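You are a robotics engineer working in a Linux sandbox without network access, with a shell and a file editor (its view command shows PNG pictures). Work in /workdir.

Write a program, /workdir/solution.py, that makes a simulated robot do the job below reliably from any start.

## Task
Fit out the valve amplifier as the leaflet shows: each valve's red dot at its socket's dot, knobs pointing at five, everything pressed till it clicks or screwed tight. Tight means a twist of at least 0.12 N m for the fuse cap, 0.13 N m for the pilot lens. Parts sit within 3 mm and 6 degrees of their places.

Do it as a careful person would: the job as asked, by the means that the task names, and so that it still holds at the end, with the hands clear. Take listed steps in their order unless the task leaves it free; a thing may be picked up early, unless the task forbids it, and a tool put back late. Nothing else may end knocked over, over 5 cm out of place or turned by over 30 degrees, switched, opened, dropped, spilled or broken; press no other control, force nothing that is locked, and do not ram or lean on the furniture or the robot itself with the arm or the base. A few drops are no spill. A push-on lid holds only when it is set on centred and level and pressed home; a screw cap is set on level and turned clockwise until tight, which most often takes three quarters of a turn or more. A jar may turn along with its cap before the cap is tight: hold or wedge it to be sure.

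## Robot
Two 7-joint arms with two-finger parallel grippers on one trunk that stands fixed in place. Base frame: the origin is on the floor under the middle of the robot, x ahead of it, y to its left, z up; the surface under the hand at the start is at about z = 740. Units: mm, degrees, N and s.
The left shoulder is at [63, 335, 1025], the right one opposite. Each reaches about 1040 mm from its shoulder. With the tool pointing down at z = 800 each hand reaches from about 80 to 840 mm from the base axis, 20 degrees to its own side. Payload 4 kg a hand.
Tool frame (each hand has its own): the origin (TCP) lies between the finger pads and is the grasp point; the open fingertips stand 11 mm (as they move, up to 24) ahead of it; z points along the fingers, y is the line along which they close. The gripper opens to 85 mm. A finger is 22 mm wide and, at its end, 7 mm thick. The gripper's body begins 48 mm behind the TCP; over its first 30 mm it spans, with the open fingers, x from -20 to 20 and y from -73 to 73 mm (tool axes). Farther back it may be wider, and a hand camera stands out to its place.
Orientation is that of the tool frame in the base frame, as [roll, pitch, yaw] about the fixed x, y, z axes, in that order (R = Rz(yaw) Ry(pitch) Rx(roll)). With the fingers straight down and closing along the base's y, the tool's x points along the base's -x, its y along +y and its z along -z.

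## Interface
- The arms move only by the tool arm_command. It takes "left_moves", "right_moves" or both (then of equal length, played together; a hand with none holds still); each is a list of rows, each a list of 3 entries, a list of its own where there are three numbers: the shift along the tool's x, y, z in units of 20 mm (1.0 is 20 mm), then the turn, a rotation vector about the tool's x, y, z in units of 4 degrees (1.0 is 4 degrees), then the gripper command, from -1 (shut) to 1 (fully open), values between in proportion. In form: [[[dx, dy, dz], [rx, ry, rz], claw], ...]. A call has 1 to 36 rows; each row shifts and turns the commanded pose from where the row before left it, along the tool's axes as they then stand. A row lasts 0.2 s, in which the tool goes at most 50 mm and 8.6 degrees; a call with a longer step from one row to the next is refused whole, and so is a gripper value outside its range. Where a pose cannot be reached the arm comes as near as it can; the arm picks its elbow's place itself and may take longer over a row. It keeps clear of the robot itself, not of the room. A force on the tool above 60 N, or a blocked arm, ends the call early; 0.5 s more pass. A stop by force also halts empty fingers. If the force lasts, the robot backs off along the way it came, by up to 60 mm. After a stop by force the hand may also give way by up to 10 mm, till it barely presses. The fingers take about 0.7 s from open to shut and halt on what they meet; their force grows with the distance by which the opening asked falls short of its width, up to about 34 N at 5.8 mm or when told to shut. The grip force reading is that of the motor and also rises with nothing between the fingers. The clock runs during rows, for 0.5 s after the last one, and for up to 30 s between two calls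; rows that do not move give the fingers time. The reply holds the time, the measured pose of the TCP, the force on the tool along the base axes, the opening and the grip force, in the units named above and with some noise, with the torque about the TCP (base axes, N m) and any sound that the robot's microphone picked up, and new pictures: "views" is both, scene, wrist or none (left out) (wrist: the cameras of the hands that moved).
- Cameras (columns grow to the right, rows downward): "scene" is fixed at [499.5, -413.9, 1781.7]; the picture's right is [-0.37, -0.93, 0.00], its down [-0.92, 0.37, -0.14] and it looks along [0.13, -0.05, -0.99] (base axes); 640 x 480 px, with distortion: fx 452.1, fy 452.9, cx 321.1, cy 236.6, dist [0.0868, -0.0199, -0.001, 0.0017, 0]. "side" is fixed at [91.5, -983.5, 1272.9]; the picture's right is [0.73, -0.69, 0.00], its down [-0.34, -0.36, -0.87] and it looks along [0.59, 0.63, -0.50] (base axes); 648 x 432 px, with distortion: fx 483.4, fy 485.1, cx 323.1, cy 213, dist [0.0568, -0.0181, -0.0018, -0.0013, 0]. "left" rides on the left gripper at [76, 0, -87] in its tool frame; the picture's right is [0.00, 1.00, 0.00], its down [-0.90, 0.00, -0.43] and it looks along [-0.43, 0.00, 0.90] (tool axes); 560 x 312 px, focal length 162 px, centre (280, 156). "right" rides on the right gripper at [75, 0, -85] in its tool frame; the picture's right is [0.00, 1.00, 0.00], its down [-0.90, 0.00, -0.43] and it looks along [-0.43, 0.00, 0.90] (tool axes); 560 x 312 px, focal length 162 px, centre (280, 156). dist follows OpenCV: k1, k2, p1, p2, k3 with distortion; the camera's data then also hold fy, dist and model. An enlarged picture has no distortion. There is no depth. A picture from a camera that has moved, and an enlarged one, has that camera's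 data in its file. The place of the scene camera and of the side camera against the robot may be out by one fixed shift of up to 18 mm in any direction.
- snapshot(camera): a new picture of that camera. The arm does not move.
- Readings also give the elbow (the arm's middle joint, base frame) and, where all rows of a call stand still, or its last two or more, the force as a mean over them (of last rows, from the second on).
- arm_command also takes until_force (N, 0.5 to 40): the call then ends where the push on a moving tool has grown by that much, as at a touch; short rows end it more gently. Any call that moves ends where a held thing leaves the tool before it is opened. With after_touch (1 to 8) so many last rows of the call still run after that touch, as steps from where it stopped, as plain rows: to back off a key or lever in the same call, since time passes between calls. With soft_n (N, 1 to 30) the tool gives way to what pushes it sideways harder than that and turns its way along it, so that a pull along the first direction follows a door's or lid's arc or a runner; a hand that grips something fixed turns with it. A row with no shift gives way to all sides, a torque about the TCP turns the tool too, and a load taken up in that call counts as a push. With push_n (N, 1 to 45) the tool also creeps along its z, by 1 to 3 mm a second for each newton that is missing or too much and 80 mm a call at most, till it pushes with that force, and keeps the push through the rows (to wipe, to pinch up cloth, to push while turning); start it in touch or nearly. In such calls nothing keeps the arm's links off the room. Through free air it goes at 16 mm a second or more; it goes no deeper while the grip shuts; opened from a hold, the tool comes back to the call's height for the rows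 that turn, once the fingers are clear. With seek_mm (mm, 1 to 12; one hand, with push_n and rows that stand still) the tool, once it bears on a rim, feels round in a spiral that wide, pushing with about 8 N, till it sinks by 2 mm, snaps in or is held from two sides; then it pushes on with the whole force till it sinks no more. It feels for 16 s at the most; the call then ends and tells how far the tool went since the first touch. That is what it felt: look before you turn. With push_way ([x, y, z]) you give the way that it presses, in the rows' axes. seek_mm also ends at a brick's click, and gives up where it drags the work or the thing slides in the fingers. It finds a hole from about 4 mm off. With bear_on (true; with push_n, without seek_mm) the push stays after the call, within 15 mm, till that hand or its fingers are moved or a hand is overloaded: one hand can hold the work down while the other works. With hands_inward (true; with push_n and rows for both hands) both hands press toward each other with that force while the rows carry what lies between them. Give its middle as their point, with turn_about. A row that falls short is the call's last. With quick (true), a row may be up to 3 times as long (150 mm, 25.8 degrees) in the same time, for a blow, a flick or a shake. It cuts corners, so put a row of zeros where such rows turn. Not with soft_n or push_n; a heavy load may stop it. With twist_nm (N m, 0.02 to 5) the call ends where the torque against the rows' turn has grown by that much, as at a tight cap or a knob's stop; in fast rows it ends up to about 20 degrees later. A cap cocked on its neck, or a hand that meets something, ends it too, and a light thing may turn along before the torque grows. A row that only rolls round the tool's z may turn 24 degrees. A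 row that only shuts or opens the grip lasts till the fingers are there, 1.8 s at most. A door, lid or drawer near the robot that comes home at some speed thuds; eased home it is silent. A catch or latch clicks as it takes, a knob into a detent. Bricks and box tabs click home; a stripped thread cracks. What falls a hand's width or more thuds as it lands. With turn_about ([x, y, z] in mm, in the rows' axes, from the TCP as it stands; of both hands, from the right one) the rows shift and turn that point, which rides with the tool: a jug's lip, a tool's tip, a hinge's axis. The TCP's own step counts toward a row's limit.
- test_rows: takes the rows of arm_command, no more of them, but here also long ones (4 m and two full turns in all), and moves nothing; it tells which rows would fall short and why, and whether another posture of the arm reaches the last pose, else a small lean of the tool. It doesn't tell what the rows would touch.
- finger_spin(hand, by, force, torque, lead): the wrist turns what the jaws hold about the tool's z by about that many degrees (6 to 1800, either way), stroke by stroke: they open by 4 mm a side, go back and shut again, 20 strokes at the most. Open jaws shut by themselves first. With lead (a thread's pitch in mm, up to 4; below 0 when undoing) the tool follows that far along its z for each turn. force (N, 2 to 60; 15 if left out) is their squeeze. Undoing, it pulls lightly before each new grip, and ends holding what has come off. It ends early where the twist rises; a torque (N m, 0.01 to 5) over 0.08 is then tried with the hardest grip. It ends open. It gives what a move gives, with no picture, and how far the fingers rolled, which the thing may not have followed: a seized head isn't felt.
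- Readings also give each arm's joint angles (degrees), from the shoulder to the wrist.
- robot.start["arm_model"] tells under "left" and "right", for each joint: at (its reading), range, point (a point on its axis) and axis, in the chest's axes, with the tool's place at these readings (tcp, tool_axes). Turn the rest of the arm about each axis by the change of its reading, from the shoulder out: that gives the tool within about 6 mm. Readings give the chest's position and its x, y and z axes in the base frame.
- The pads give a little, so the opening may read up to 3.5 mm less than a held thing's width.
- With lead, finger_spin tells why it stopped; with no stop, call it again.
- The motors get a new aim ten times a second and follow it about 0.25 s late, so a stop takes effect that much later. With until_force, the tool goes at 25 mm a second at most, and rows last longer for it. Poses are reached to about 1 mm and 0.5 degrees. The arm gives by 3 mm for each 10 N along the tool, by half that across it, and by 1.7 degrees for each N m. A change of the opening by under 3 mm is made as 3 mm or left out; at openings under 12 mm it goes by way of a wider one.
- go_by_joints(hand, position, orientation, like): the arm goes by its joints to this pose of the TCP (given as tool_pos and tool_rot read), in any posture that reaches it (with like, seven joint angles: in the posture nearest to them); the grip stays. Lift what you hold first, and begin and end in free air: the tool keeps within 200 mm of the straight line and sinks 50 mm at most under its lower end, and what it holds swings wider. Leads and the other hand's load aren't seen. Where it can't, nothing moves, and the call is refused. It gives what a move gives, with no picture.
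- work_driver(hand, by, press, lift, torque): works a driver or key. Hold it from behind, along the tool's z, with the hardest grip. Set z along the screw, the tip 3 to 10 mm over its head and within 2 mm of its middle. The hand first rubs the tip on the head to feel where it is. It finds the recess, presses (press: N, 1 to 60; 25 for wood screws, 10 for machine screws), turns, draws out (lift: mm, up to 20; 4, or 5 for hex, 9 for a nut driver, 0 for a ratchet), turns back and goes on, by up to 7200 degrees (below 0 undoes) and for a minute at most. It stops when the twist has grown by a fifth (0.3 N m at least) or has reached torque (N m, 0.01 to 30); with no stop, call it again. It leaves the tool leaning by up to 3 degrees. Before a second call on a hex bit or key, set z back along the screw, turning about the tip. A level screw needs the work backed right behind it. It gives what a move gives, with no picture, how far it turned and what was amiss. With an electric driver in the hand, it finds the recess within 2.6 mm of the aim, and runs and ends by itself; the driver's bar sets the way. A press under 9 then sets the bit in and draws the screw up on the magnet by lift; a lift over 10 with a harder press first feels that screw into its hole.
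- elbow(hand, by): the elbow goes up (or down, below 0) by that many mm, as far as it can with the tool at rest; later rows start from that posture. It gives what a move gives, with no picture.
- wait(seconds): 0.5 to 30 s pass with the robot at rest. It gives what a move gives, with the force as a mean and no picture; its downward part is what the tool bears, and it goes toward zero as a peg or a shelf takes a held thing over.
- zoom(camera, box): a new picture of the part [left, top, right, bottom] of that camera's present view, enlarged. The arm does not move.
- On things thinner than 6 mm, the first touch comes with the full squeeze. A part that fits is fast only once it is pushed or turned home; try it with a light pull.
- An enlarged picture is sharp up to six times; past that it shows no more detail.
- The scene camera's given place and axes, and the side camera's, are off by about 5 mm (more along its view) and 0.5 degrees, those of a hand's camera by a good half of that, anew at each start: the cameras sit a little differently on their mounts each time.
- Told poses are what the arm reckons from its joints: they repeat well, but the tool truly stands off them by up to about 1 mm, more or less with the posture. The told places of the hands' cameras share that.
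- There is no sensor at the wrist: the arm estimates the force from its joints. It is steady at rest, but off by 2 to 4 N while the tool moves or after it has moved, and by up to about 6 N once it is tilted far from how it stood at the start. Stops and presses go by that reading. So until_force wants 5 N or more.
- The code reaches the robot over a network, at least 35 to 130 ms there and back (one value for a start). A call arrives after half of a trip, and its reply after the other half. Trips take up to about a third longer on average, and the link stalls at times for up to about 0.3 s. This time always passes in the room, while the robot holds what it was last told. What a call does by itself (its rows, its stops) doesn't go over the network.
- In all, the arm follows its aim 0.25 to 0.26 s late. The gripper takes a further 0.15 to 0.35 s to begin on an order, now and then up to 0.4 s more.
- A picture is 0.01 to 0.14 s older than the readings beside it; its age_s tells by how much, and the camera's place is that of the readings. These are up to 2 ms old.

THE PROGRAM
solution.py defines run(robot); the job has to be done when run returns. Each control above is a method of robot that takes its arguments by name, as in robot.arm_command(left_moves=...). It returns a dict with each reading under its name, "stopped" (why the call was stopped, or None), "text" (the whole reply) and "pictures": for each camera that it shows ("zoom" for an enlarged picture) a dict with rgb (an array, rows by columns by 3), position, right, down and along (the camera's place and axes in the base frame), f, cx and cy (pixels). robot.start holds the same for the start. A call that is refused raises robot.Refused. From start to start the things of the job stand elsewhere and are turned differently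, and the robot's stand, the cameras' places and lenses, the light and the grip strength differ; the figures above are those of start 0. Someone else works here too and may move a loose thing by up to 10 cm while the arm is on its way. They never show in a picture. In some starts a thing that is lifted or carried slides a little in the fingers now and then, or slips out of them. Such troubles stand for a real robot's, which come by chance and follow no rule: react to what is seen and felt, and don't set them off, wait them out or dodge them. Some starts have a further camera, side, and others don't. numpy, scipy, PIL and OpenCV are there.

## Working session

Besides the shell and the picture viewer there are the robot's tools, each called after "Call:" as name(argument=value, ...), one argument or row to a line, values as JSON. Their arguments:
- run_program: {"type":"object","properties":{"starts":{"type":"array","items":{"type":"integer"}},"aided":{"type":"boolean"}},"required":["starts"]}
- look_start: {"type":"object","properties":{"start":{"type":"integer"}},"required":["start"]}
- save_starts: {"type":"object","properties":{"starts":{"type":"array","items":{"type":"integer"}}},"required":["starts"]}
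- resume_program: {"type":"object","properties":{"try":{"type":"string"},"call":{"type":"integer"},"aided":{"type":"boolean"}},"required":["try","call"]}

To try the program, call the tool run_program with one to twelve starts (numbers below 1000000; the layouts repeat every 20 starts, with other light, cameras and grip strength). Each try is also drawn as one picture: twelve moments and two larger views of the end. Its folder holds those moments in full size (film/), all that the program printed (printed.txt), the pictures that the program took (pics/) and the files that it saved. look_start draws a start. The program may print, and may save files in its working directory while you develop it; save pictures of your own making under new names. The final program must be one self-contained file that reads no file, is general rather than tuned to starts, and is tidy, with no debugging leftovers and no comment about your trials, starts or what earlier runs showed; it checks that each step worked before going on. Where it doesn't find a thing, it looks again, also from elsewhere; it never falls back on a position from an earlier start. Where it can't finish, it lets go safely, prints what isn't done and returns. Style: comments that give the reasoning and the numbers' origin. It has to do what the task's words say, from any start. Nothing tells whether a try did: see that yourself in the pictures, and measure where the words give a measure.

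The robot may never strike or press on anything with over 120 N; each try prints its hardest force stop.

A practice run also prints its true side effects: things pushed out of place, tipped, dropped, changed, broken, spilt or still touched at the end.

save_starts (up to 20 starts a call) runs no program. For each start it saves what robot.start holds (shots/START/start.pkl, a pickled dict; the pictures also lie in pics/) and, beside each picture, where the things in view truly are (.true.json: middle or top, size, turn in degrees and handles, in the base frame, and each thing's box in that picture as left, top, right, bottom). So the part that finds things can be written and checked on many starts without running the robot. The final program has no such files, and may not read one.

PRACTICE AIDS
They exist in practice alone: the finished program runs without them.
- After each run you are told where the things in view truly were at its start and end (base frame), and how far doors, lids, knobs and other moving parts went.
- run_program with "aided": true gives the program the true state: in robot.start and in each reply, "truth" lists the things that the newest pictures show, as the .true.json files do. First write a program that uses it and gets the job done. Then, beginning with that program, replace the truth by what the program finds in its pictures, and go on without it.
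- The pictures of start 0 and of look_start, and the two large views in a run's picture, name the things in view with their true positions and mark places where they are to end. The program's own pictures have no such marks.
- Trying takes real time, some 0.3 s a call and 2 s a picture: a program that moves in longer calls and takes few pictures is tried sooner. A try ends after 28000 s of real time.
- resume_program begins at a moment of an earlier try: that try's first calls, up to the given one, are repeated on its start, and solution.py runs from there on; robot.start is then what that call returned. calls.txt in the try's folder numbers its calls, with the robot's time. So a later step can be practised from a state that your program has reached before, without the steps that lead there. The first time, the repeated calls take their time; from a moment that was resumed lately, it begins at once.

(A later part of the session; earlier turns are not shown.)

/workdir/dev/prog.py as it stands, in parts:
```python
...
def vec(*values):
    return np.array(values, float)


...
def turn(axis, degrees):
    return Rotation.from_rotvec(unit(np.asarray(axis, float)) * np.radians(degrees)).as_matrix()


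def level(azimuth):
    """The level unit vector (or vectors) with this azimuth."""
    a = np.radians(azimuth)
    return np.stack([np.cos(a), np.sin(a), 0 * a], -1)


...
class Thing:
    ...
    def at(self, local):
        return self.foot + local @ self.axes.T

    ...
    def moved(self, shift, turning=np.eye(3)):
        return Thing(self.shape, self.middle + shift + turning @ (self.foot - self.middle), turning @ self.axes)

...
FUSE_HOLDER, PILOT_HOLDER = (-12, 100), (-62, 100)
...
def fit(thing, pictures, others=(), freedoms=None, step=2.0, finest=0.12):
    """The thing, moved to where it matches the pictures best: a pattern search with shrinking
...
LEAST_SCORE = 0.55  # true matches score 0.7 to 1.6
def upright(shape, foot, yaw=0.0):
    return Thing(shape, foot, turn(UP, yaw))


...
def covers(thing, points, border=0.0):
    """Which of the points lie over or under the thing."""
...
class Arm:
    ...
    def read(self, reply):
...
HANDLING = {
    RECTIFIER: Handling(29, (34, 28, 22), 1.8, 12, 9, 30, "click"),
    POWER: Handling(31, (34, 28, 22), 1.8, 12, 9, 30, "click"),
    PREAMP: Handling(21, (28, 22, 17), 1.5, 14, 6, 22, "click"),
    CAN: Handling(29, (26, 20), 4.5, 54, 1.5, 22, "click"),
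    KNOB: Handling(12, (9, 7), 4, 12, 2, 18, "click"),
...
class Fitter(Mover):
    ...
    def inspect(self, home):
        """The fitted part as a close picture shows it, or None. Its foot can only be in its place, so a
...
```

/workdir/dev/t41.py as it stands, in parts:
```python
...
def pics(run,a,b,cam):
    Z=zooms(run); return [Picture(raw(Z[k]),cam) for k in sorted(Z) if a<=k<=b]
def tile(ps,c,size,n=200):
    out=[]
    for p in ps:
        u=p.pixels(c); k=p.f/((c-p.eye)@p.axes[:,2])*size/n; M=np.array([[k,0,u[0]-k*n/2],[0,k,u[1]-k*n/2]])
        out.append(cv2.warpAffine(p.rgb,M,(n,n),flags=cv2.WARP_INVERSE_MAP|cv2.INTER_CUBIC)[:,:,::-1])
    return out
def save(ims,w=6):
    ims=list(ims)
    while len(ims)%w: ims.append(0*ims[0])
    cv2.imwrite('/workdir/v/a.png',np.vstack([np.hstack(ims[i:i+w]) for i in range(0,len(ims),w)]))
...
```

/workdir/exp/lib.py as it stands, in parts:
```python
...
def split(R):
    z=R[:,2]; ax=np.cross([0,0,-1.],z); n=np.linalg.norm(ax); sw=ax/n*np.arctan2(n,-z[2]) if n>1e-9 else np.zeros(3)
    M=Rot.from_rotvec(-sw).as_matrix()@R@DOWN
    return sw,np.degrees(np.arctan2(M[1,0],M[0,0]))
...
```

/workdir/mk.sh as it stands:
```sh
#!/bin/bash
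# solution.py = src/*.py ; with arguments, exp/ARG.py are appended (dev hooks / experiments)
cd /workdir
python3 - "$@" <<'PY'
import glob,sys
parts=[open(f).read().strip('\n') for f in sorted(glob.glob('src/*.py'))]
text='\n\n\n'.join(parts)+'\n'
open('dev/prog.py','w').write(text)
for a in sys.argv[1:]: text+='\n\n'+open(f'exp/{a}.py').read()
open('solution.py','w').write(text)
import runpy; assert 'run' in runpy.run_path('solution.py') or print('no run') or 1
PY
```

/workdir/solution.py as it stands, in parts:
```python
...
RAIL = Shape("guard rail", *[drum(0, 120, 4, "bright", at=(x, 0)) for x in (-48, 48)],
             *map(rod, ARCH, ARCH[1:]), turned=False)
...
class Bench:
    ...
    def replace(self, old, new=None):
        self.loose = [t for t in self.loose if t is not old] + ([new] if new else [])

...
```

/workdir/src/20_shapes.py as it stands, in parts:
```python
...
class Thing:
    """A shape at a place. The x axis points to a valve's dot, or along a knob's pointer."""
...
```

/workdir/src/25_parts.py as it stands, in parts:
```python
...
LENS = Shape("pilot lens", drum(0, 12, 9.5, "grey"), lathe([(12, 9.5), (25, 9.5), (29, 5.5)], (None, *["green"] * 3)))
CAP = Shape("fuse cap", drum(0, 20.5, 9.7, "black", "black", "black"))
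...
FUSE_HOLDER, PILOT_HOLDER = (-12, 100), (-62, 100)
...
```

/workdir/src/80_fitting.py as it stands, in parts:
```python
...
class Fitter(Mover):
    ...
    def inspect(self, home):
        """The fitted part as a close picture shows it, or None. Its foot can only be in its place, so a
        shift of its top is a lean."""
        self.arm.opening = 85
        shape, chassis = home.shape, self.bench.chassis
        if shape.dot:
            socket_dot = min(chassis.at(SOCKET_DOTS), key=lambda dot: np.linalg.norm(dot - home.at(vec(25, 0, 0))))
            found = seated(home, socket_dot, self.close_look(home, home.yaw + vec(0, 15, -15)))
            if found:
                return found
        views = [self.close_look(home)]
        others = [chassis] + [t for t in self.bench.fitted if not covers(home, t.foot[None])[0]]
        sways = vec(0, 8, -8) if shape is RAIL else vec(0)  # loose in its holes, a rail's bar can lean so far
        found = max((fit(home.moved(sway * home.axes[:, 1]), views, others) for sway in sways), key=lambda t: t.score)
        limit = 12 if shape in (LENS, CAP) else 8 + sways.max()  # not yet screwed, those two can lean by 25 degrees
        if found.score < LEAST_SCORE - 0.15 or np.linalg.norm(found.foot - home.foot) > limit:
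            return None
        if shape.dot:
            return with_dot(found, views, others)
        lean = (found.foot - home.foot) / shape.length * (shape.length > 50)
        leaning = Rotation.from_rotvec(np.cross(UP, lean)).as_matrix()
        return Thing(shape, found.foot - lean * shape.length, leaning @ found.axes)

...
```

```bash
cd /workdir/dev; cat > t80.py <<'E'
from t41 import *
run='077_start340'
J=ck(run+'/ck_532.pkl'); B=J.bench
home=upright(CAP,B.chassis.at(vec(*FUSE_HOLDER,HANDLING[CAP].home)),B.chassis.yaw)
P=pics(run,535,580,J.arm.camera); print(len(P))
ims=tile(P[:1],vec(521.7,-744.7,750),60)+tile(P[1:],home.middle,80)
save(ims)
others=[B.chassis]+[t for t in B.fitted if not covers(home,t.foot[None])[0]]
for p in P[1:6]:
    f=fit(home.moved(0),[p],others); print(f.score,f.foot-home.foot)
print(LEAST_SCORE, HANDLING[CAP], HANDLING[LENS])
E
time python3 t80.py; awk '$2>=546 && $2<=640' ../runs/077_start340/log.txt | grep 'exam\|STOCK' | cut -c1-150; cat ../src/25_parts.py
```

```text
12
0.36511996873399627 [0.9 0.1 0. ]
0.39133431880529235 [-0.1 -0.4  0. ]
1.4839778229793659 [-6.6  1.1  0. ]
1.1730498702148586 [-2.9  1.2  0. ]
0.935838518537123 [-5.4  0.5  0. ]
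0.55 Handling(width=19.5, depths=(11,), home=3.2, entry=19, loose=2, push=6, ending='tight') Handling(width=19, depths=(18, 15), home=3, entry=23, loose=2, push=6, ending='tight')
1180 548 STOCK missing {'fuse cap': 1}
1183 548 > examine fuse cap [ 711.  -391.   803.2] yaw0.0 s0.00
1206 564 > examine fuse cap [ 817.9 -244.8  749.7] yaw0.0 s0.00
1222 578 > examine fuse cap [ 704.4 -170.   771.7] yaw0.0 s0.00
1267 622 STOCK missing {'fuse cap': 1}
1274 622 > examine fuse cap [ 711.3 -389.7  803.2] yaw0.0 s0.00
1296 637 > examine fuse cap [ 529.9 -373.4  749.7] yaw0.0 s0.00
# ---------------------------------------------------------------- the kit
# Sizes were measured on enlarged pictures of the parts, to about half a millimetre.


def valve(name, base, radius, length, micas, droop, dot):
    """Pins and base, clear glass, gold rods up to the grey anode between two mica discs, a mirrored dome."""
    start, shoulder = base[-1].corners[:, 2].max(), length - 0.55 * radius
    dome = [(shoulder + 0.55 * radius * np.sin(a), radius * np.cos(a)) for a in (0, 0.45, 0.9, 1.35)]
    return Shape(name, *base, drum(start, shoulder, radius, clear=True), drum(start + 1, micas[0] - 1.5, 2.8, "gold"),
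                 drum(*micas, 0.68 * radius, "smoky"), *[drum(h - 0.5, h + 0.5, radius - 2.2, "glint") for h in micas],
                 lathe(dome, (None, None, "grey", "bright", "grey")), droop=droop, dot=dot)


RECTIFIER = valve("rectifier valve", [drum(0, 12, 9.5), drum(12, 31, 16.5, "brown")], 14.5, 86, (41.5, 70.5), 3.5,
                  (16.5, 22))
POWER = valve("power valve", [drum(0, 12, 9.5), drum(12, 31, 16.5, "black")], 15.5, 100, (41.5, 83.5), 2, (16.5, 22))
PREAMP = valve("preamp valve", [drum(0, 7, 6.2, bottom="smoky")], 10.5, 56, (16.8, 44.3), 1, (10.5, 28.8))
CAN = Shape("shield can", drum(0, 56, 14.5, "bright", "bright", "black"))
BULB = Shape("pilot bulb", drum(0, 10, 4.4),
             lathe([(10, 4.4), (15, 5.3), (20, 5.2), (23.5, 3.7), (25, 1.5)], (None, *["white"] * 5)))
FUSE = Shape("fuse", drum(0, 6, 3.1, "bright", None, "pale"), drum(6, 26, 3, clear=True),
             drum(26, 32, 3.1, "bright", "pale"))
LENS = Shape("pilot lens", drum(0, 12, 9.5, "grey"), lathe([(12, 9.5), (25, 9.5), (29, 5.5)], (None, *["green"] * 3)))
CAP = Shape("fuse cap", drum(0, 20.5, 9.7, "black", "black", "black"))
POINTER = [(-13.6, -5), (-2.5, -5.75), (17.5, -1.2), (17.5, 1.2), (-2.5, 5.75), (-13.6, 5)]
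KNOB = Shape("knob", drum(0, 13, 11.1, "red", "red", "red"), prism(POINTER, (13, 21), "red", "red", 2),
             block((0, 16.4), (-0.9, 0.9), (21, 21.2), None, "white", 1.5), turned=False)
RACK = Shape("valve rack", block((-91, 91), (-56, 56), (0, 22), None, "pine"), turned=False)
STAND = Shape("rail stand", block((-40.5, 40.5), (-63, 63), (0, 20), None, "pine"), turned=False)
FUSE_BLOCK = Shape("fuse block", block((-48.5, 48.5), (-20, 20), (0, 16), None, "pine", 5), turned=False)


def rod(start, end):
    """A piece of a rail's chromed tube, in its x-z plane."""
    slope = np.degrees(np.arctan2(end[0] - start[0], end[1] - start[1]))
    ring = level(np.arange(20) * 18.0) @ turn([0, 1, 0], slope).T * 4
    return Solid([ring + (x, 0, z) for x, z in (start, end)], (None, "bright", None), 3)


# A rail's x axis lies along its bar. Its bends have a radius of 16.
ARCH = [(-48, 120), (-45.9, 128), (-40, 133.9), (-32, 136), (32, 136), (40, 133.9), (45.9, 128), (48, 120)]
RAIL = Shape("guard rail", *[drum(0, 120, 4, "bright", at=(x, 0)) for x in (-48, 48)],
             *map(rod, ARCH, ARCH[1:]), turned=False)

PLATE = 53.5  # the chassis plate above the bench
# Places on the plate, from its middle: x to the rear, y to the left.
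OCTAL_SOCKETS = [(55, 47), (55, -4), (55, -55)]
NOVAL_SOCKETS = [(-6, 20), (-6, -32), (-6, -84)]
SOCKET_DOTS = np.array([(x - 25.5, y, 0) for x, y in OCTAL_SOCKETS] + [(x - 20, y, 0) for x, y in NOVAL_SOCKETS])
FUSE_HOLDER, PILOT_HOLDER = (-12, 100), (-62, 100)
SHAFTS = [(-65, 30), (-65, -35), (-65, -100)]
RAIL_PLACES = [(0, -167), (0, 167)]  # the far one first, or the near one would be in its way
CHASSIS = Shape("chassis", block((-95, 95), (-180, 180), (-PLATE, 0), step=40),
                block((27, 88), (82, 154), (0, 62), step=40), block((30, 88), (-154, -92), (0, 56), step=40),
                *[drum(0, 12.8, 16.5, at=p) for p in OCTAL_SOCKETS], *[drum(0, 14.3, 12, at=p) for p in NOVAL_SOCKETS],
                drum(0, 8, 11, at=FUSE_HOLDER), drum(0, 8.5, 11, at=PILOT_HOLDER),
                *[drum(0, 15, 5, at=p) for p in SHAFTS])
# The ledge behind the chassis and the leaflet on it, in the chassis' frame.
LEDGE = Shape("ledge", block((128, 250), (-700, 700), (-PLATE, 30), step=200),
              block((145, 250), (-230, 220), (30, 200), step=200))
real	0m5.833s
user	0m4.215s
sys	0m1.600s
```

View /workdir/v/a.png

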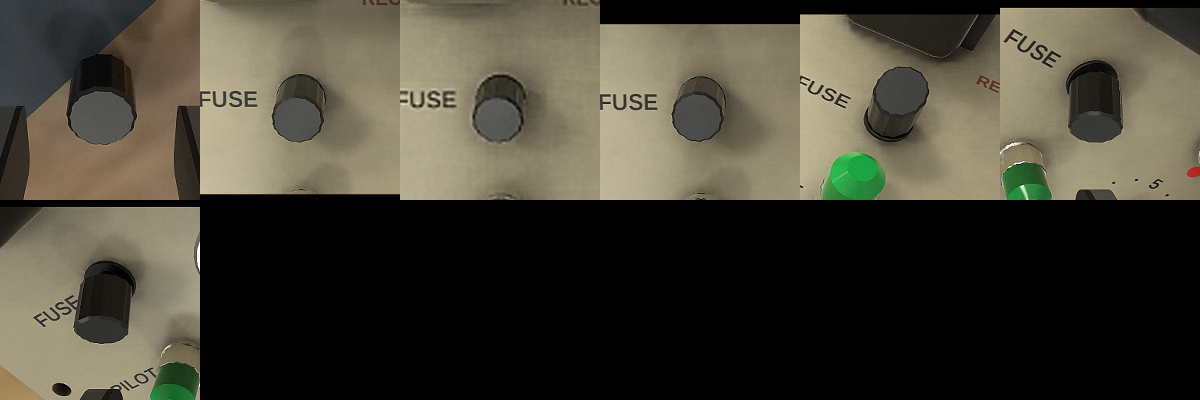

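```bash
cd /workdir/dev; grep -n "def moved" -A8 ../src/20_shapes.py; grep -n "^def fit" -A32 ../src/30_pictures.py; cat > t81.py <<'E'
from t41 import *
import re
for run in ['077_start340','077_start328','077_start329','077_start330','077_start331','077_start332','077_start344']:
    L=open(f'/workdir/runs/{run}/log.txt').read().splitlines()
    cks=sorted(int(f.split('_')[-1][:-4]) for f in glob.glob(f'/workdir/runs/{run}/ck_*.pkl'))
    capcall=[int(l.split()[1]) for l in L if '> fit_part fuse cap' in l][0]
    J=ck(run+f'/ck_{max(c for c in cks if c<=capcall)}.pkl'); B=J.bench
    for shape,place,tags in ((CAP,FUSE_HOLDER,('< inspect fuse ','! install the fuse cap')),(LENS,PILOT_HOLDER,('< inspect pilot',))):
        home=upright(shape,B.chassis.at(vec(*place,HANDLING[shape].home)),B.chassis.yaw)
        others=[B.chassis]+[t for t in B.fitted if not covers(home,t.foot[None])[0]]
        for l in L:
            if any(t in l for t in tags):
                c=int(l.split()[1]); p=pics(run,c-1,c,J.arm.camera)[-1:]
                f=fit(home.moved(0),p,others)
                t0=time.time()
                g=max((fit(Thing(shape,home.foot,turn(level(a),20)@home.axes),p,others) for a in range(0,360,60)),key=lambda t:t.score)
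                print(run[-3:],c,l.split('inspect')[-1][:12],'up %.2f'%f.score,(f.top-home.top),'lean %.2f'%g.score,g.foot-home.foot,g.top-home.top,'%.1fs'%(time.time()-t0))
E
time python3 t81.py
```

```text
152:    def moved(self, shift, turning=np.eye(3)):
153-        return Thing(self.shape, self.middle + shift + turning @ (self.foot - self.middle), turning @ self.axes)
154-
155-    def contains(self, points):
156-        return any((self.local(points) @ s.planes[:, :3].T < s.planes[:, 3]).all(1).any() for s in self.shape.solids)
157-
158-    def hides(self, points, eye):
159-        ways = unit(points - eye)
160-        near = np.linalg.norm(np.cross(ways, self.middle - eye), axis=1) < self.shape.size
118:def fit(thing, pictures, others=(), freedoms=None, step=2.0, finest=0.12):
119-    """The thing, moved to where it matches the pictures best: a pattern search with shrinking
120-    steps. A turn counts by how far it moves the thing's ends."""
121-    freedoms = freedoms_of(thing) if freedoms is None else freedoms
122-    pattern = grid(*[(0, -1, 1)] * len(freedoms)) @ freedoms
123-    sights = None
124-    for _ in range(40):
125-        if sights is None:
126-            sights = [s for s in (Sight(thing, p, others) for p in pictures) if s.share > 0.15]
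127-        if not sights:
128-            thing = thing.moved(0)
129-            thing.score = -1.0
130-            break
131-        turnings = Rotation.from_rotvec(pattern[:, 3:] * step / thing.shape.size).as_matrix()
132-        feet = thing.middle + pattern[:, :3] * step + turnings @ (thing.foot - thing.middle)
133-        axes = turnings @ thing.axes
134-        scores = np.average([s.scores(feet, axes, 0.6 * step) for s in sights], 0, [s.share for s in sights])
135-        best = int(np.argmax(scores))
136-        thing = Thing(thing.shape, feet[best], axes[best])
137-        thing.score = scores[best]
138-        if best == 0:
139-            if step <= finest * 1.1:
140-                break
141-            step /= 2
142-            sights = None if 0.4 < step <= 0.8 else sights
143-    return thing
144-
145-
146-def prominence(thing, pictures, others):
147-    """How much better the thing matches where it is than a little to either side. Unlike the score
148-    itself, that stays low on a patch that merely has its colour."""
149-    sights = [s for s in (Sight(thing, p, others) for p in pictures) if s.share > 0.15]
150-    feet = thing.foot + np.r_[[0 * UP], 6 * level(np.arange(0, 360, 45))]
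340 482  fuse [ 727. up 1.37 [ 0.4 -0.5  0. ] lean 1.25 [0.4 6.2 0. ] [ 0.4 -0.8 -1.2] 0.2s
340 546 1178 546 ! i up 0.37 [0.9 0.1 0. ] lean 0.81 [-1.  -1.9  0. ] [-7.1  1.6 -1.2] 0.2s
340 466  pilot bulb  up -0.73 [ 0.8 -0.2  0. ] lean -0.81 [5.1 2.5 0. ] [-3.5 -2.5 -1.7] 0.3s
340 524  pilot lens  up 1.77 [0.5 0.1 0. ] lean 1.30 [ 4.9 -2.6  0. ] [-3.7  2.3 -1.7] 0.2s
340 532  pilot lens  up 1.77 [0.1 0.1 0. ] lean 1.29 [ 4.6 -2.8  0. ] [-4.   2.2 -1.7] 0.2s
328 604  fuse [ 728. up 1.33 [ 0.  -0.1  0. ] lean 1.23 [0.  6.8 0. ] [ 0.  -0.3 -1.2] 0.1s
328 715  fuse cap [  up 1.70 [0.  0.1 0. ] lean 1.43 [ 0.  -5.9  0. ] [ 0.   1.1 -1.2] 0.1s
328 723  fuse cap [  up 1.77 [-0.1  0.1  0. ] lean 1.44 [-5.6 -3.   0. ] [ 0.4  0.5 -1.2] 0.2s
328 588  pilot bulb  up -0.76 [ 0.2 -0.2  0. ] lean -0.82 [5.  2.4 0. ] [-3.6 -2.6 -1.7] 0.2s
328 670  pilot lens  up 1.77 [0.4 0.5 0. ] lean 1.30 [0.4 6.  0. ] [ 0.4 -3.9 -1.7] 0.3s
328 678  pilot lens  up 1.76 [0.  0.4 0. ] lean 1.29 [ 4.5 -2.5  0. ] [-4.1  2.5 -1.7] 0.3s
329 645  fuse [ 729. up 1.30 [0.  0.1 0. ] lean 1.22 [ 0.1 -6.5  0. ] [ 0.1  0.5 -1.2] 0.2s
329 715  fuse cap [  up 1.73 [0.1 0.  0. ] lean 1.45 [ 0.  -6.1  0. ] [ 0.   0.9 -1.2] 0.2s
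329 723  fuse cap [  up 1.80 [0. 0. 0.] lean 1.46 [-0.1 -6.1  0. ] [-0.1  0.9 -1.2] 0.2s
329 629  pilot bulb  up -0.77 [0.5 0.1 0. ] lean -0.83 [5.1 2.9 0. ] [-3.5 -2.1 -1.7] 0.3s
329 688  pilot lens  up 1.76 [0.5 0.1 0. ] lean 1.30 [ 5.  -2.5  0. ] [-3.6  2.5 -1.7] 0.2s
329 696  pilot lens  up 1.74 [0.1 0.1 0. ] lean 1.28 [ 4.8 -2.6  0. ] [-3.8  2.3 -1.7] 0.2s
330 507  fuse [ 727. up 1.32 [ 0.1 -0.2  0. ] lean 1.25 [ 0.1 -6.8  0. ] [ 0.1  0.3 -1.2] 0.2s
330 573  fuse cap [  up 1.73 [ 0.2 -0.4  0. ] lean 1.47 [ 0.2 -6.4  0. ] [ 0.2  0.6 -1.2] 0.2s
330 581  fuse cap [  up 1.77 [0.1 0.  0. ] lean 1.47 [ 5.6 -3.4  0. ] [-0.4  0.1 -1.2] 0.2s
330 490  pilot bulb  up -0.76 [0.2 0.1 0. ] lean -0.82 [ 4.9 -2.6  0. ] [-3.7  2.3 -1.7] 0.2s
330 546  pilot lens  up 1.77 [0.  0.2 0. ] lean 1.33 [ 4.6 -2.5  0. ] [-4.   2.5 -1.7] 0.3s
330 554  pilot lens  up 1.77 [0.  0.1 0. ] lean 1.32 [ 4.6 -2.9  0. ] [-4.   2.1 -1.7] 0.2s
331 511  fuse [ 727. up 1.30 [0.1 0.2 0. ] lean 1.22 [ 0.1 -6.5  0. ] [ 0.1  0.5 -1.2] 0.2s
331 579  fuse cap [  up 1.70 [0.4 0.  0. ] lean 1.43 [ 0.4 -6.1  0. ] [ 0.4  0.9 -1.2] 0.2s
331 587  fuse cap [  up 1.73 [0.2 0.  0. ] lean 1.43 [ 0.2 -6.2  0. ] [ 0.2  0.8 -1.2] 0.2s
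331 495  pilot bulb  up -0.76 [ 0.2 -0.6  0. ] lean -0.83 [ 4.9 -2.8  0. ] [-3.7  2.2 -1.7] 0.2s
331 552  pilot lens  up 1.76 [0.1 0.4 0. ] lean 1.30 [ 4.5 -2.4  0. ] [-4.1  2.6 -1.7] 0.2s
331 560  pilot lens  up 1.74 [0.2 0.2 0. ] lean 1.29 [ 4.9 -2.6  0. ] [-3.7  2.3 -1.7] 0.3s
332 522  fuse [ 726. up 1.19 [ 0.  -0.8  0. ] lean 1.18 [-0.4  6.4  0. ] [-0.4 -0.6 -1.2] 0.2s
332 605  fuse cap [  up 1.72 [ 0.1 -0.1  0. ] lean 1.40 [ 0.2 -6.1  0. ] [ 0.2  0.9 -1.2] 0.2s
332 613  fuse cap [  up 1.73 [ 0.6 -0.1  0. ] lean 1.44 [ 6.1 -3.2  0. ] [ 0.1  0.3 -1.2] 0.2s
332 506  pilot bulb  up -0.79 [-0.1 -0.5  0. ] lean -0.85 [-4.5 -3.2  0. ] [ 4.1  1.7 -1.7] 0.2s
332 561  pilot lens  up 1.72 [0.2 0.4 0. ] lean 1.30 [-4.1 -2.5  0. ] [ 4.5  2.5 -1.7] 0.2s
332 569  pilot lens  up 1.73 [0.4 0.1 0. ] lean 1.29 [5.  2.9 0. ] [-3.6 -2.1 -1.7] 0.2s
344 729  fuse [ 728. up 1.31 [0.1 0.6 0. ] lean 1.23 [ 0.1 -6.2  0. ] [ 0.1  0.8 -1.2] 0.2s
344 833  fuse cap [  up 1.71 [-0.2  0.   0. ] lean 1.46 [-0.2 -6.4  0. ] [-0.2  0.6 -1.2] 0.2s
344 841  fuse cap [  up 1.74 [-0.1  0.1  0. ] lean 1.46 [-0.2 -6.2  0. ] [-0.2  0.8 -1.2] 0.2s
344 713  pilot bulb  up -0.77 [0.  0.6 0. ] lean -0.85 [ 4.8 -2.2  0. ] [-3.8  2.7 -1.7] 0.3s
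344 811  pilot lens  up 1.75 [-0.2  0.   0. ] lean 1.31 [-0.2 -5.6  0. ] [-0.2  4.3 -1.7] 0.3s
344 819  pilot lens  up 1.73 [-0.1  0.1  0. ] lean 1.31 [ 4.5 -2.8  0. ] [-4.1  2.2 -1.7] 0.3s
real	0m17.951s
user	0m17.064s
sys	0m1.044s
```

```bash
cd /workdir; cp -r src src_bak7; python3 - <<'E'
p='src/80_fitting.py'; s=open(p).read()
a='''        sways = vec(0, 8, -8) if shape is RAIL else vec(0)  # loose in its holes, a rail's bar can lean so far
        found = max((fit(home.moved(sway * home.axes[:, 1]), views, others) for sway in sways), key=lambda t: t.score)
        limit = 12 if shape in (LENS, CAP) else 8 + sways.max()  # not yet screwed, those two can lean by 25 degrees
'''
b='''        guesses, limit = [home.moved(0)], 8
        if shape is RAIL:  # loose in its holes, its bar can sway by 8 mm
            guesses, limit = guesses + [home.moved(sway * home.axes[:, 1]) for sway in (8, -8)], 16
        elif shape in (LENS, CAP):  # not yet screwed, those two can lean by 25 degrees
            leans = [turn(level(a), 20) for a in range(0, 360, 60)]
            guesses, limit = guesses + [Thing(shape, home.foot, lean @ home.axes) for lean in leans], 12
        found = max((fit(guess, views, others) for guess in guesses), key=lambda t: t.score)
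'''
assert a in s; open(p,'w').write(s.replace(a,b))
E
./mk.sh; awk 'length>120' solution.py; python3 -m pyflakes solution.py 2>&1 | head; grep -n -i "start\b\|trial\|\brun\b\|earlier\|print(\|open(" solution.py | cut -c1-170; sed -n 1,20p solution.py
```

```text
python3.13: No module named pyflakes
257:    start, shoulder = base[-1].corners[:, 2].max(), length - 0.55 * radius
259:    return Shape(name, *base, drum(start, shoulder, radius, clear=True), drum(start + 1, micas[0] - 1.5, 2.8, "gold"),
283:def rod(start, end):
285:    slope = np.degrees(np.arctan2(end[0] - start[0], end[1] - start[1]))
287:    return Solid([ring + (x, 0, z) for x, z in (start, end)], (None, "bright", None), 3)
317:    """What is learnt about the hand camera at the start: how it truly sits on its mount (a shift,
408:        """For each trial pose: the colours' fit (-1 to 1) plus the contrast across the edges (0 to 1)."""
508:    trials = grid(np.arange(-16, 17), np.arange(-24, 25))
509:    lines = np.clip(np.rint(trials[:, :1] + trials[:, 1:] * heights / shape.length).astype(int) + 30, 0, 60)
510:    shift, lean = trials[mirrored[np.arange(len(heights)), lines].sum(1).argmax()] * step
687:            trials = [lying(shape, under + level(way) * slide, way + flip + skew) for shape in shapes
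689:            rough = max((fit(t, pictures[:1], others, finest=0.5) for t in trials), key=lambda t: t.score)
719:            trials = []
725:                trials.append((np.max(scores), Thing(shape, feet[np.argmax(scores)], axes)))
726:            for _, trial in sorted(trials, key=lambda t: -t[0])[:2 + 4 * shape.turned]:
727:                found.append(fit(trial, views, others, freedoms_of(trial, True), min(4, shape.radius / 2), 1))
745:        trials = [(upright(shape, 0 * UP), [0], np.array(holes), 1)] if holes else []
747:            trials.append((upright(shape, 0 * UP), range(0, 180, 10), spots, 2))
749:            trials.append((upright(shape, 0 * UP), [0] if shape.turned else range(0, 360, 20), spots, 1))
751:            trials.append((lying(shape, 0 * UP, 0), range(0, 360, 15), spots, 2))
753:        return [guess for thing, yaws, where, times in trials
938:        self.read(robot.start)
940:        self.first = Picture(robot.start["pictures"]["right"], self.camera)
942:        model, chest = robot.start["arm_model"]["right"], np.array(robot.start["chest position"])
945:        self.shoulder = chest + shoulder @ np.array(robot.start["chest axes"])
1115:    trial = arm.reaches(positions, axes) & arm.reaches(positions + 60 * UP, axes, 0.5) & (axes[..., 2, 2] < 0)
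1116:    trial[trial] = relief.room(hand_points(width), positions[trial], axes[trial]) > 0
1117:    rise = 30 - relief.gaps(hand_points(width + 20), positions[trial], axes[trial], 10)  # on the way there
1118:    trial[trial] = arm.reaches(positions[trial] + np.outer(rise, UP), axes[trial], 0)
1120:        points, room = hand_points(width, width + 2 * gap), np.zeros(trial.shape)
1121:        room[trial] = relief.room(points, positions[trial], axes[trial])
1129:        trial &= room > 0
1355:    def route(self, start, end, points, relief):
1359:        begin, finish = np.r_[start[0], angles_of(start[1])], np.r_[end[0], angles_of(end[1])]
1622:Stroke = collections.namedtuple("Stroke", "cost after start axes travel rolled")
1802:                cost, start, axes, travel = self.best_stroke(part, way, length, rolled, first, firm)
1805:                    yield Stroke(cost + length / 60 + 4 * crowded, after, start, axes, travel, rolled)
1808:        """The cost, start, axes and travel of the hand, between the reliefs at the start and later on."""
1817:            costs[np.abs(axes[:, :, 2] @ forward) > 0.05] = np.inf  # their underside, or an edge, has to run level
1838:        arm, (_, after, start, axes, travel, rolled) = self.arm, stroke
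1839:        self.approach(part, start + UP * (10 if rolled else 45), axes, 0)
1840:        touched = arm.feel(start - 9 * UP * rolled)
1844:            arm.follow([(start + travel, axes)], 5, until_force=12)
2189:            print(f"The hand stays where it is: {trouble}.")
2194:    start = robot.start
2195:    axes = Rotation.from_euler("xyz", start["left_tool_rot"], degrees=True).as_matrix()
2196:    step = axes.T @ (vec(380, 480, 1080) - start["left_tool_pos"]) / 16
2200:def run(robot):
2209:        print(f"Stopped: {trouble}. Not fitted: {', '.join(shape.name for shape, _ in left)}.")
"""Fits out the valve amplifier with the right arm, in the leaflet's order.

Every thing is a small model of convex solids. The same models are matched to the hand camera's
pictures, tell what hides what, and make a height map that the hand is kept above.
Units: mm, degrees, N.
"""
import collections
import contextlib
import functools
import itertools

import cv2
import numpy as np
from scipy import ndimage
from scipy.optimize import least_squares
from scipy.spatial.transform import Rotation


UP = np.array([0.0, 0.0, 1.0])
```

```bash
cd /workdir/dev; cat > t82.py <<'E'
from t41 import *
run='077_start340'
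J=ck(run+'/ck_532.pkl'); B=J.bench
for shape,place,calls in ((CAP,FUSE_HOLDER,(546,)),(LENS,PILOT_HOLDER,(524,532))):
    home=upright(shape,B.chassis.at(vec(*place,HANDLING[shape].home)),B.chassis.yaw)
    for c in calls:
        p=pics(run,c-1,c,J.arm.camera)[-1]
        J.close_look=lambda *a,**k:p
        f=Fitter.inspect(J,home); print(shape.name, f and f.top-home.top)
E
python3 t82.py; cat ../src/70_moving.py
```

```text
fuse cap [-7.1  1.6 -1.2]
pilot lens [0.5 0.1 0. ]
pilot lens [0.1 0.1 0. ]
# ---------------------------------------------------------------- moving parts about


SLIDE = 28  # a carried part may slide down between the pads by about this much before it is lost

# A move of the shut fingertips that shifts a part, and the part as it should then lie.
Stroke = collections.namedtuple("Stroke", "cost after start axes travel rolled")


def in_hand(shape, hold):
    """The part in the tool's frame."""
    return Thing(shape, -hold.position @ hold.axes, hold.axes.T)


def distance(one, other):
    """How far two readings of a part are apart at its ends, or at a knob's pointer."""
    ends = np.array([[0, 0, 0], UP * one.shape.length, [one.shape.radius * (not one.shape.turned), 0, 0]])
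    return np.linalg.norm(one.at(ends) - other.at(ends), axis=1).max()


def knocked(part):
    """The part, marked as one that may now rest any way up."""
    part.upset = True
    return part


def grips(width, hold):
    """Whether the opening is that of the hold. The pads give, and a part is not as thick everywhere."""
    return 0.7 * hold.width - 1.5 < width < hold.width + 2.5


def tool_for(held, feet, axes):
    """The tool poses that bring the held part to these feet and axes."""
    tool_axes = axes @ held.axes.T
    return feet - tool_axes @ held.foot, tool_axes


class Mover(Scout):
    def approach(self, part, position, axes, opening):
        """Brings the hand to just above the part. Someone may have moved the part meanwhile, so it
        is looked for from there; that view is a poor one, so a doubt is settled from farther up."""
        checked = part not in self.bench.parts(*KIT)
        while True:
            self.rise()
            self.arm.grip(opening)
            self.travel(position, axes)
            if checked:
                return
            view = self.arm.picture(part.middle, 3 * part.shape.size + 30)
            now = fit(part, [view], self.bench.things(part, self.bench.ledge), step=1, finest=0.5)
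            if now.score > LEAST_SCORE and distance(now, part) < 3:
                return
            now, checked = self.examine(part), True
            if not now or distance(now, part) > 2:
                raise Trouble(f"the {part.shape.name} is no longer where it was", part)

    def grasp(self, part, hold):
        arm, axes = self.arm, part.axes @ hold.axes
        position, way = part.at(hold.position), way_in(axes)
        tips = position[2] + (fingers(round(hold.opening)).hull @ axes[2]).min()
        above = way * (part.at(part.shape.hull)[:, 2].max() + 8 - tips) / way[2]
        arm.shunned.append((position, axes))  # till it has worked
        self.approach(part, position + above, axes, hold.opening)
        if not arm.follow([(position, axes)], 5, until_force=8):
            arm.go(position + above, axes)
            raise Trouble(f"the fingers met something on their way to the {part.shape.name}", knocked(part))
        if part.shape.radius < 6 and not part.standing:
            # There is no height to spare beside so thin a part: the fingers shut just clear of the bench.
            arm.feel(position - 5 * UP, 5)
            arm.go(arm.position + UP * (0.6 + 0.3 * max(arm.force[2], 0)), axes, 3)
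        # The pads will centre the part along the closing line; across it, the hand's own error stays.
        held = in_hand(part.shape, hold).moved((position - arm.position) @ axes * [1, 0, 1])
        arm.grip(0)
        if not grips(arm.width, hold):
            arm.grip(hold.opening)
            raise Trouble(f"the fingers did not shut to the width of the {part.shape.name}", knocked(part))
        arm.shunned.pop()
        self.held, self.hold, self.taken = held, hold, part
        self.bench.replace(part)

    def carried(self):
        """The held part in the base frame."""
        arm, held = self.arm, self.held
        return Thing(held.shape, arm.position + arm.axes @ held.foot, arm.axes @ held.axes)

    def let_go(self, opening):
        """The fingers first open only a little: a tall part that the release sets rocking comes to rest
        between them."""
        self.arm.opening = self.arm.width + 5
        self.arm.rest(5)
        self.arm.grip(opening)
        self.arm.aim, self.held = (self.arm.position, self.arm.axes), None
        self.rise()

    def ways_down(self):
        """The attitudes in which the held part can be put down, and their costs. Best is stood up and
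        facing as it has to in the end, then lying across the arm's line, then as it was taken."""
        shape, hold, taken, yaws = self.held.shape, self.hold, self.taken, np.arange(0, 360, 15.0)
        ways = [(taken.axes, 8)] if not taken.standing else []
        if taken.standing or sets_down(shape, hold, -UP):
            facing_counts = taken.standing and bool(shape.dot or not shape.turned)
            ways.append((np.eye(3), np.abs(wrap(yaws - 180 * bool(shape.dot))) / 40 * facing_counts))
        if not taken.standing and sets_down(shape, hold, underside(hold)):
            ways.append((turn([0, 1, 0], 90 + shape.droop) @ turn(UP, -azimuth_of(underside(hold))), 4))
        attitudes = np.array([turn(UP, yaw) @ axes for axes, _ in ways for yaw in yaws])
        lies = np.abs(attitudes[:, 2, 2]) < 0.7
        across = np.abs(np.abs(wrap(azimuth_of(attitudes[:, :, 2].T) + 30)) - 105) / 30 * lies
        return attitudes, np.concatenate([cost + 0 * yaws for _, cost in ways]) + across

    def put_down(self):
        """Sets the held part down on a free spot near the robot."""
        arm, bench, shape, relief = self.arm, self.bench, self.held.shape, self.relief()
        attitudes, costs = self.ways_down()
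        spots = bench.chassis.at(np.insert(grid(np.arange(-420, -110, 25), np.arange(-480, 230, 25)), 2, -PLATE, 1))
        reach = shape.radius + 28 if attitudes[costs.argmin(), 2, 2] > 0.7 else shape.size + 25
        disc = np.concatenate([level(np.arange(0, 360, 15)) * r for r in np.arange(0, reach, 10)])
        spots = spots[relief.under(spots[:, None] + disc, 10).max(1) < bench.level + 1]
        # The arm is at its most nimble about 450 mm from the shoulder.
        order = np.linalg.norm(spots[:, :2] - arm.shoulder[:2] - (390, -230), axis=1)
        if shape in BIG_VALVES:  # should it topple, it is not to set another part rolling, nor to fall off the bench
            near = [covers(t, spots, shape.length + 20) for t in bench.parts(*KIT)]
            order += 200 * np.any([bench.chassis.local(spots)[:, 0] < -330, *near], 0)
        spots = spots[np.argsort(order)]
        feet = np.array([resting(shape, 0 * UP, axes).foot for axes in attitudes])
        best = np.inf, None, None
        for spot in spots[::3][:25]:
            positions, axes = tool_for(self.held, spot + feet, attitudes)
            # The bench itself is found by touch, so 2 mm of its margin are waived.
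            found, openings = rate_poses(positions + 2 * UP, axes, self.hold.width, arm, relief)
            found[~arm.reaches(positions + 150 * UP, axes, 0.5)] = np.inf  # the way there leads over the other parts
            i = np.argmin(found + costs)
            if found[i] + costs[i] < best[0]:
                best = found[i] + costs[i], Thing(shape, spot + feet[i], attitudes[i]), openings[i]
            if best[0] < costs.min() + 4.5:
                break
        cost, part, opening = best
        if not np.isfinite(cost):
            raise Trouble(f"there is no room to put the {shape.name} down")
        position, axes = tool_for(self.held, part.foot, part.axes)
        self.travel(position + SLIDE * UP, axes)
        if not arm.feel(position - SLIDE * UP, 5) or not grips(arm.width, self.hold):
            raise Trouble(f"the {shape.name} did not come down on the bench")
        part.upset = self.taken.upset
        bench.loose.append(part)
        self.let_go(opening)
        if not self.verify(part):
            raise Trouble(f"the {shape.name} did not stay where it was put", knocked(part))

    def restage(self, part, hold):
        """Moves a part to where it is easier to take."""
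        self.grasp(part, hold)
        self.put_down()

    def easiest_hold(self, part, relief):
        tables = holds_for(part, self.arm.shoulder)
        return min((holds.best(*holds.rate(part, self.arm, relief)) for holds in tables), key=lambda b: b[0])

    def strokes(self, part):
        """Ways to shift a thing with the shut fingertips. A lying part is pushed by an end, along itself
        or along a wall that it will line up with, or is rolled under them, by half of their travel. A
        holder may be moved once, by two thirds of the 50 mm that the task allows."""
        bench, along, load = self.bench, azimuth_of(part.axes[:, 2]), [part]
        if part.shape in HOLDERS:
            moves = [(part.yaw + side, 32, False) for side in range(0, 360, 90) if part.shape not in self.shifted]
            load += [t for t in bench.parts(*KIT) if covers(part, t.middle[None])[0]]
        elif part.standing:
            moves = [(way, length, False) for way in range(0, 360, 45) for length in (20, 40)]
        else:
            walls = [wall.yaw + a for wall in [bench.chassis, *bench.parts(*HOLDERS)] for a in range(0, 360, 90)
                     if covers(wall, part.middle[None], 40)[0]]
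            ways = [along, along + 180] + [way for way in walls if 3 < abs(wrap(2 * (way - along))) / 2 < 30]
            moves = [(along + side, 16, True) for side in (90, -90)]
            moves += itertools.product(ways, (30, 55, 85, 120), [False])
        whole, without = self.relief(), self.relief(*load)
        firm = self.relief(*load, *[t for t in bench.parts(*KIT) if not t.standing])
        for way, length, rolled in moves:
            skew = 0 if rolled or part.standing else wrap(2 * (way - along)) / 2
            lined_up = part.moved(0, turn(UP, skew))
            slim = 1 if part.shape in HOLDERS else 0.5
            core = lined_up.at(part.shape.hull[::5] * [slim, slim, 0.9] + [0, 0, 0.05 * part.shape.length])
            path = core + level(way) * np.arange(10, length + 5, 5)[:, None, None]
            if not (firm.under(path, 1) > path[..., 2] + 1).any():
                crowded = (without.under(path, 1) > path[..., 2] + 1).any()
                if crowded and level(way) @ bench.chassis.axes[:, 0] > -0.5:
                    continue  # other parts may only be pushed along toward the open front of the bench
                first = without if rolled else whole
                cost, start, axes, travel = self.best_stroke(part, way, length, rolled, first, firm)
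                if np.isfinite(cost):
                    after = lined_up.moved(travel / 2 if rolled else level(way) * length)
                    yield Stroke(cost + length / 60 + 4 * crowded, after, start, axes, travel, rolled)

    def best_stroke(self, part, way, length, rolled, first, later):
        """The cost, start, axes and travel of the hand, between the reliefs at the start and later on."""
        skews = [0] if rolled or part.standing else (0, 25, -25)
        asides = [0] if rolled else (0, 10, -10, 20, -20, 30, -30) if part.shape in HOLDERS else (0, 4, -4, 8, -8)
        leans = 0, 12, -12, 24, -24
        heading, skew, pitch, roll, aside = grid(range(0, 360, 90), skews, leans, leans, asides).T
        axes, hull, forward = attitude(way + heading + skew, pitch, roll), part.at(part.shape.hull), level(way)
        corners = np.concatenate([finger.corners for finger in fingers(0).solids[::6]]) @ axes.transpose(0, 2, 1)
        costs = (np.abs(pitch) + np.abs(roll) + np.abs(skew)) / 15 + np.abs(aside) / 4
        if rolled:
            costs[np.abs(axes[:, :, 2] @ forward) > 0.05] = np.inf  # their underside, or an edge, has to run level
            travel = 1.4 * np.abs(axes[:, :, :2].transpose(0, 2, 1) @ forward) @ [22, 15]
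            starts = part.middle - axes[:, :, 2] * fingertip(0) - forward * travel[:, None] / 4
            starts[:, 2] = part.middle[2] + HANDLING[part.shape].width / 2 - corners[..., 2].min(1)
        else:
            travel = np.full(len(axes), length + 4.0)
            rear_end = min(part.foot, part.top, key=lambda end: end @ forward)
            starts = rear_end - axes[:, :, 2] * fingertip(0) + np.outer(aside, level(way + 90))
            starts -= forward * (((corners + starts[:, None]) @ forward).max(1) - (hull @ forward).min() + 4)[:, None]
            starts[:, 2] = hull[:, 2].min() + 4 - corners[..., 2].min(1)
        shares = np.linspace(0, 1, length // 15 + 3)
        for share in shares:
            left = np.flatnonzero(np.isfinite(costs))
            positions = starts[left] + forward * share * travel[left, None]
            room = (later if share else first).room(hand_points(0), positions, axes[left])
            room *= self.arm.reaches(positions, axes[left]) & self.arm.reaches(positions + 50 * UP, axes[left], 0.5)
            costs[left] += np.where(room > 0, 4 / np.maximum(room, 1) / len(shares), np.inf)
        i = costs.argmin()
        return costs[i], starts[i], axes[i], forward * travel[i]

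    def nudge(self, part, stroke):
        arm, (_, after, start, axes, travel, rolled) = self.arm, stroke
        self.approach(part, start + UP * (10 if rolled else 45), axes, 0)
        touched = arm.feel(start - 9 * UP * rolled)
        if touched and rolled:
            arm.follow([(arm.position + travel, axes)], 4, push_n=5, push_way=(axes.T @ -UP).tolist())
        elif not touched and not rolled:
            arm.follow([(start + travel, axes)], 5, until_force=12)
            self.shifted.add(part.shape)
            arm.go(arm.position - 3 * unit(travel))
        arm.go(arm.position + 30 * UP)
        self.bench.replace(part, after)
        self.rise()
        after.upset = part.upset
        self.look_again([after])
```

```bash
cd /workdir; cp solution.py final_a.py; md5sum solution.py; tail -5 solution.py
```

```text
3a7cc527ac8df46af2148a3b15a91aff  solution.py
            fitter.fit_part(fitter.home_of(*left[0]))
            left.pop(0)
    except (Trouble, robot.Refused) as trouble:
        print(f"Stopped: {trouble}. Not fitted: {', '.join(shape.name for shape, _ in left)}.")
    fitter.retire()
```

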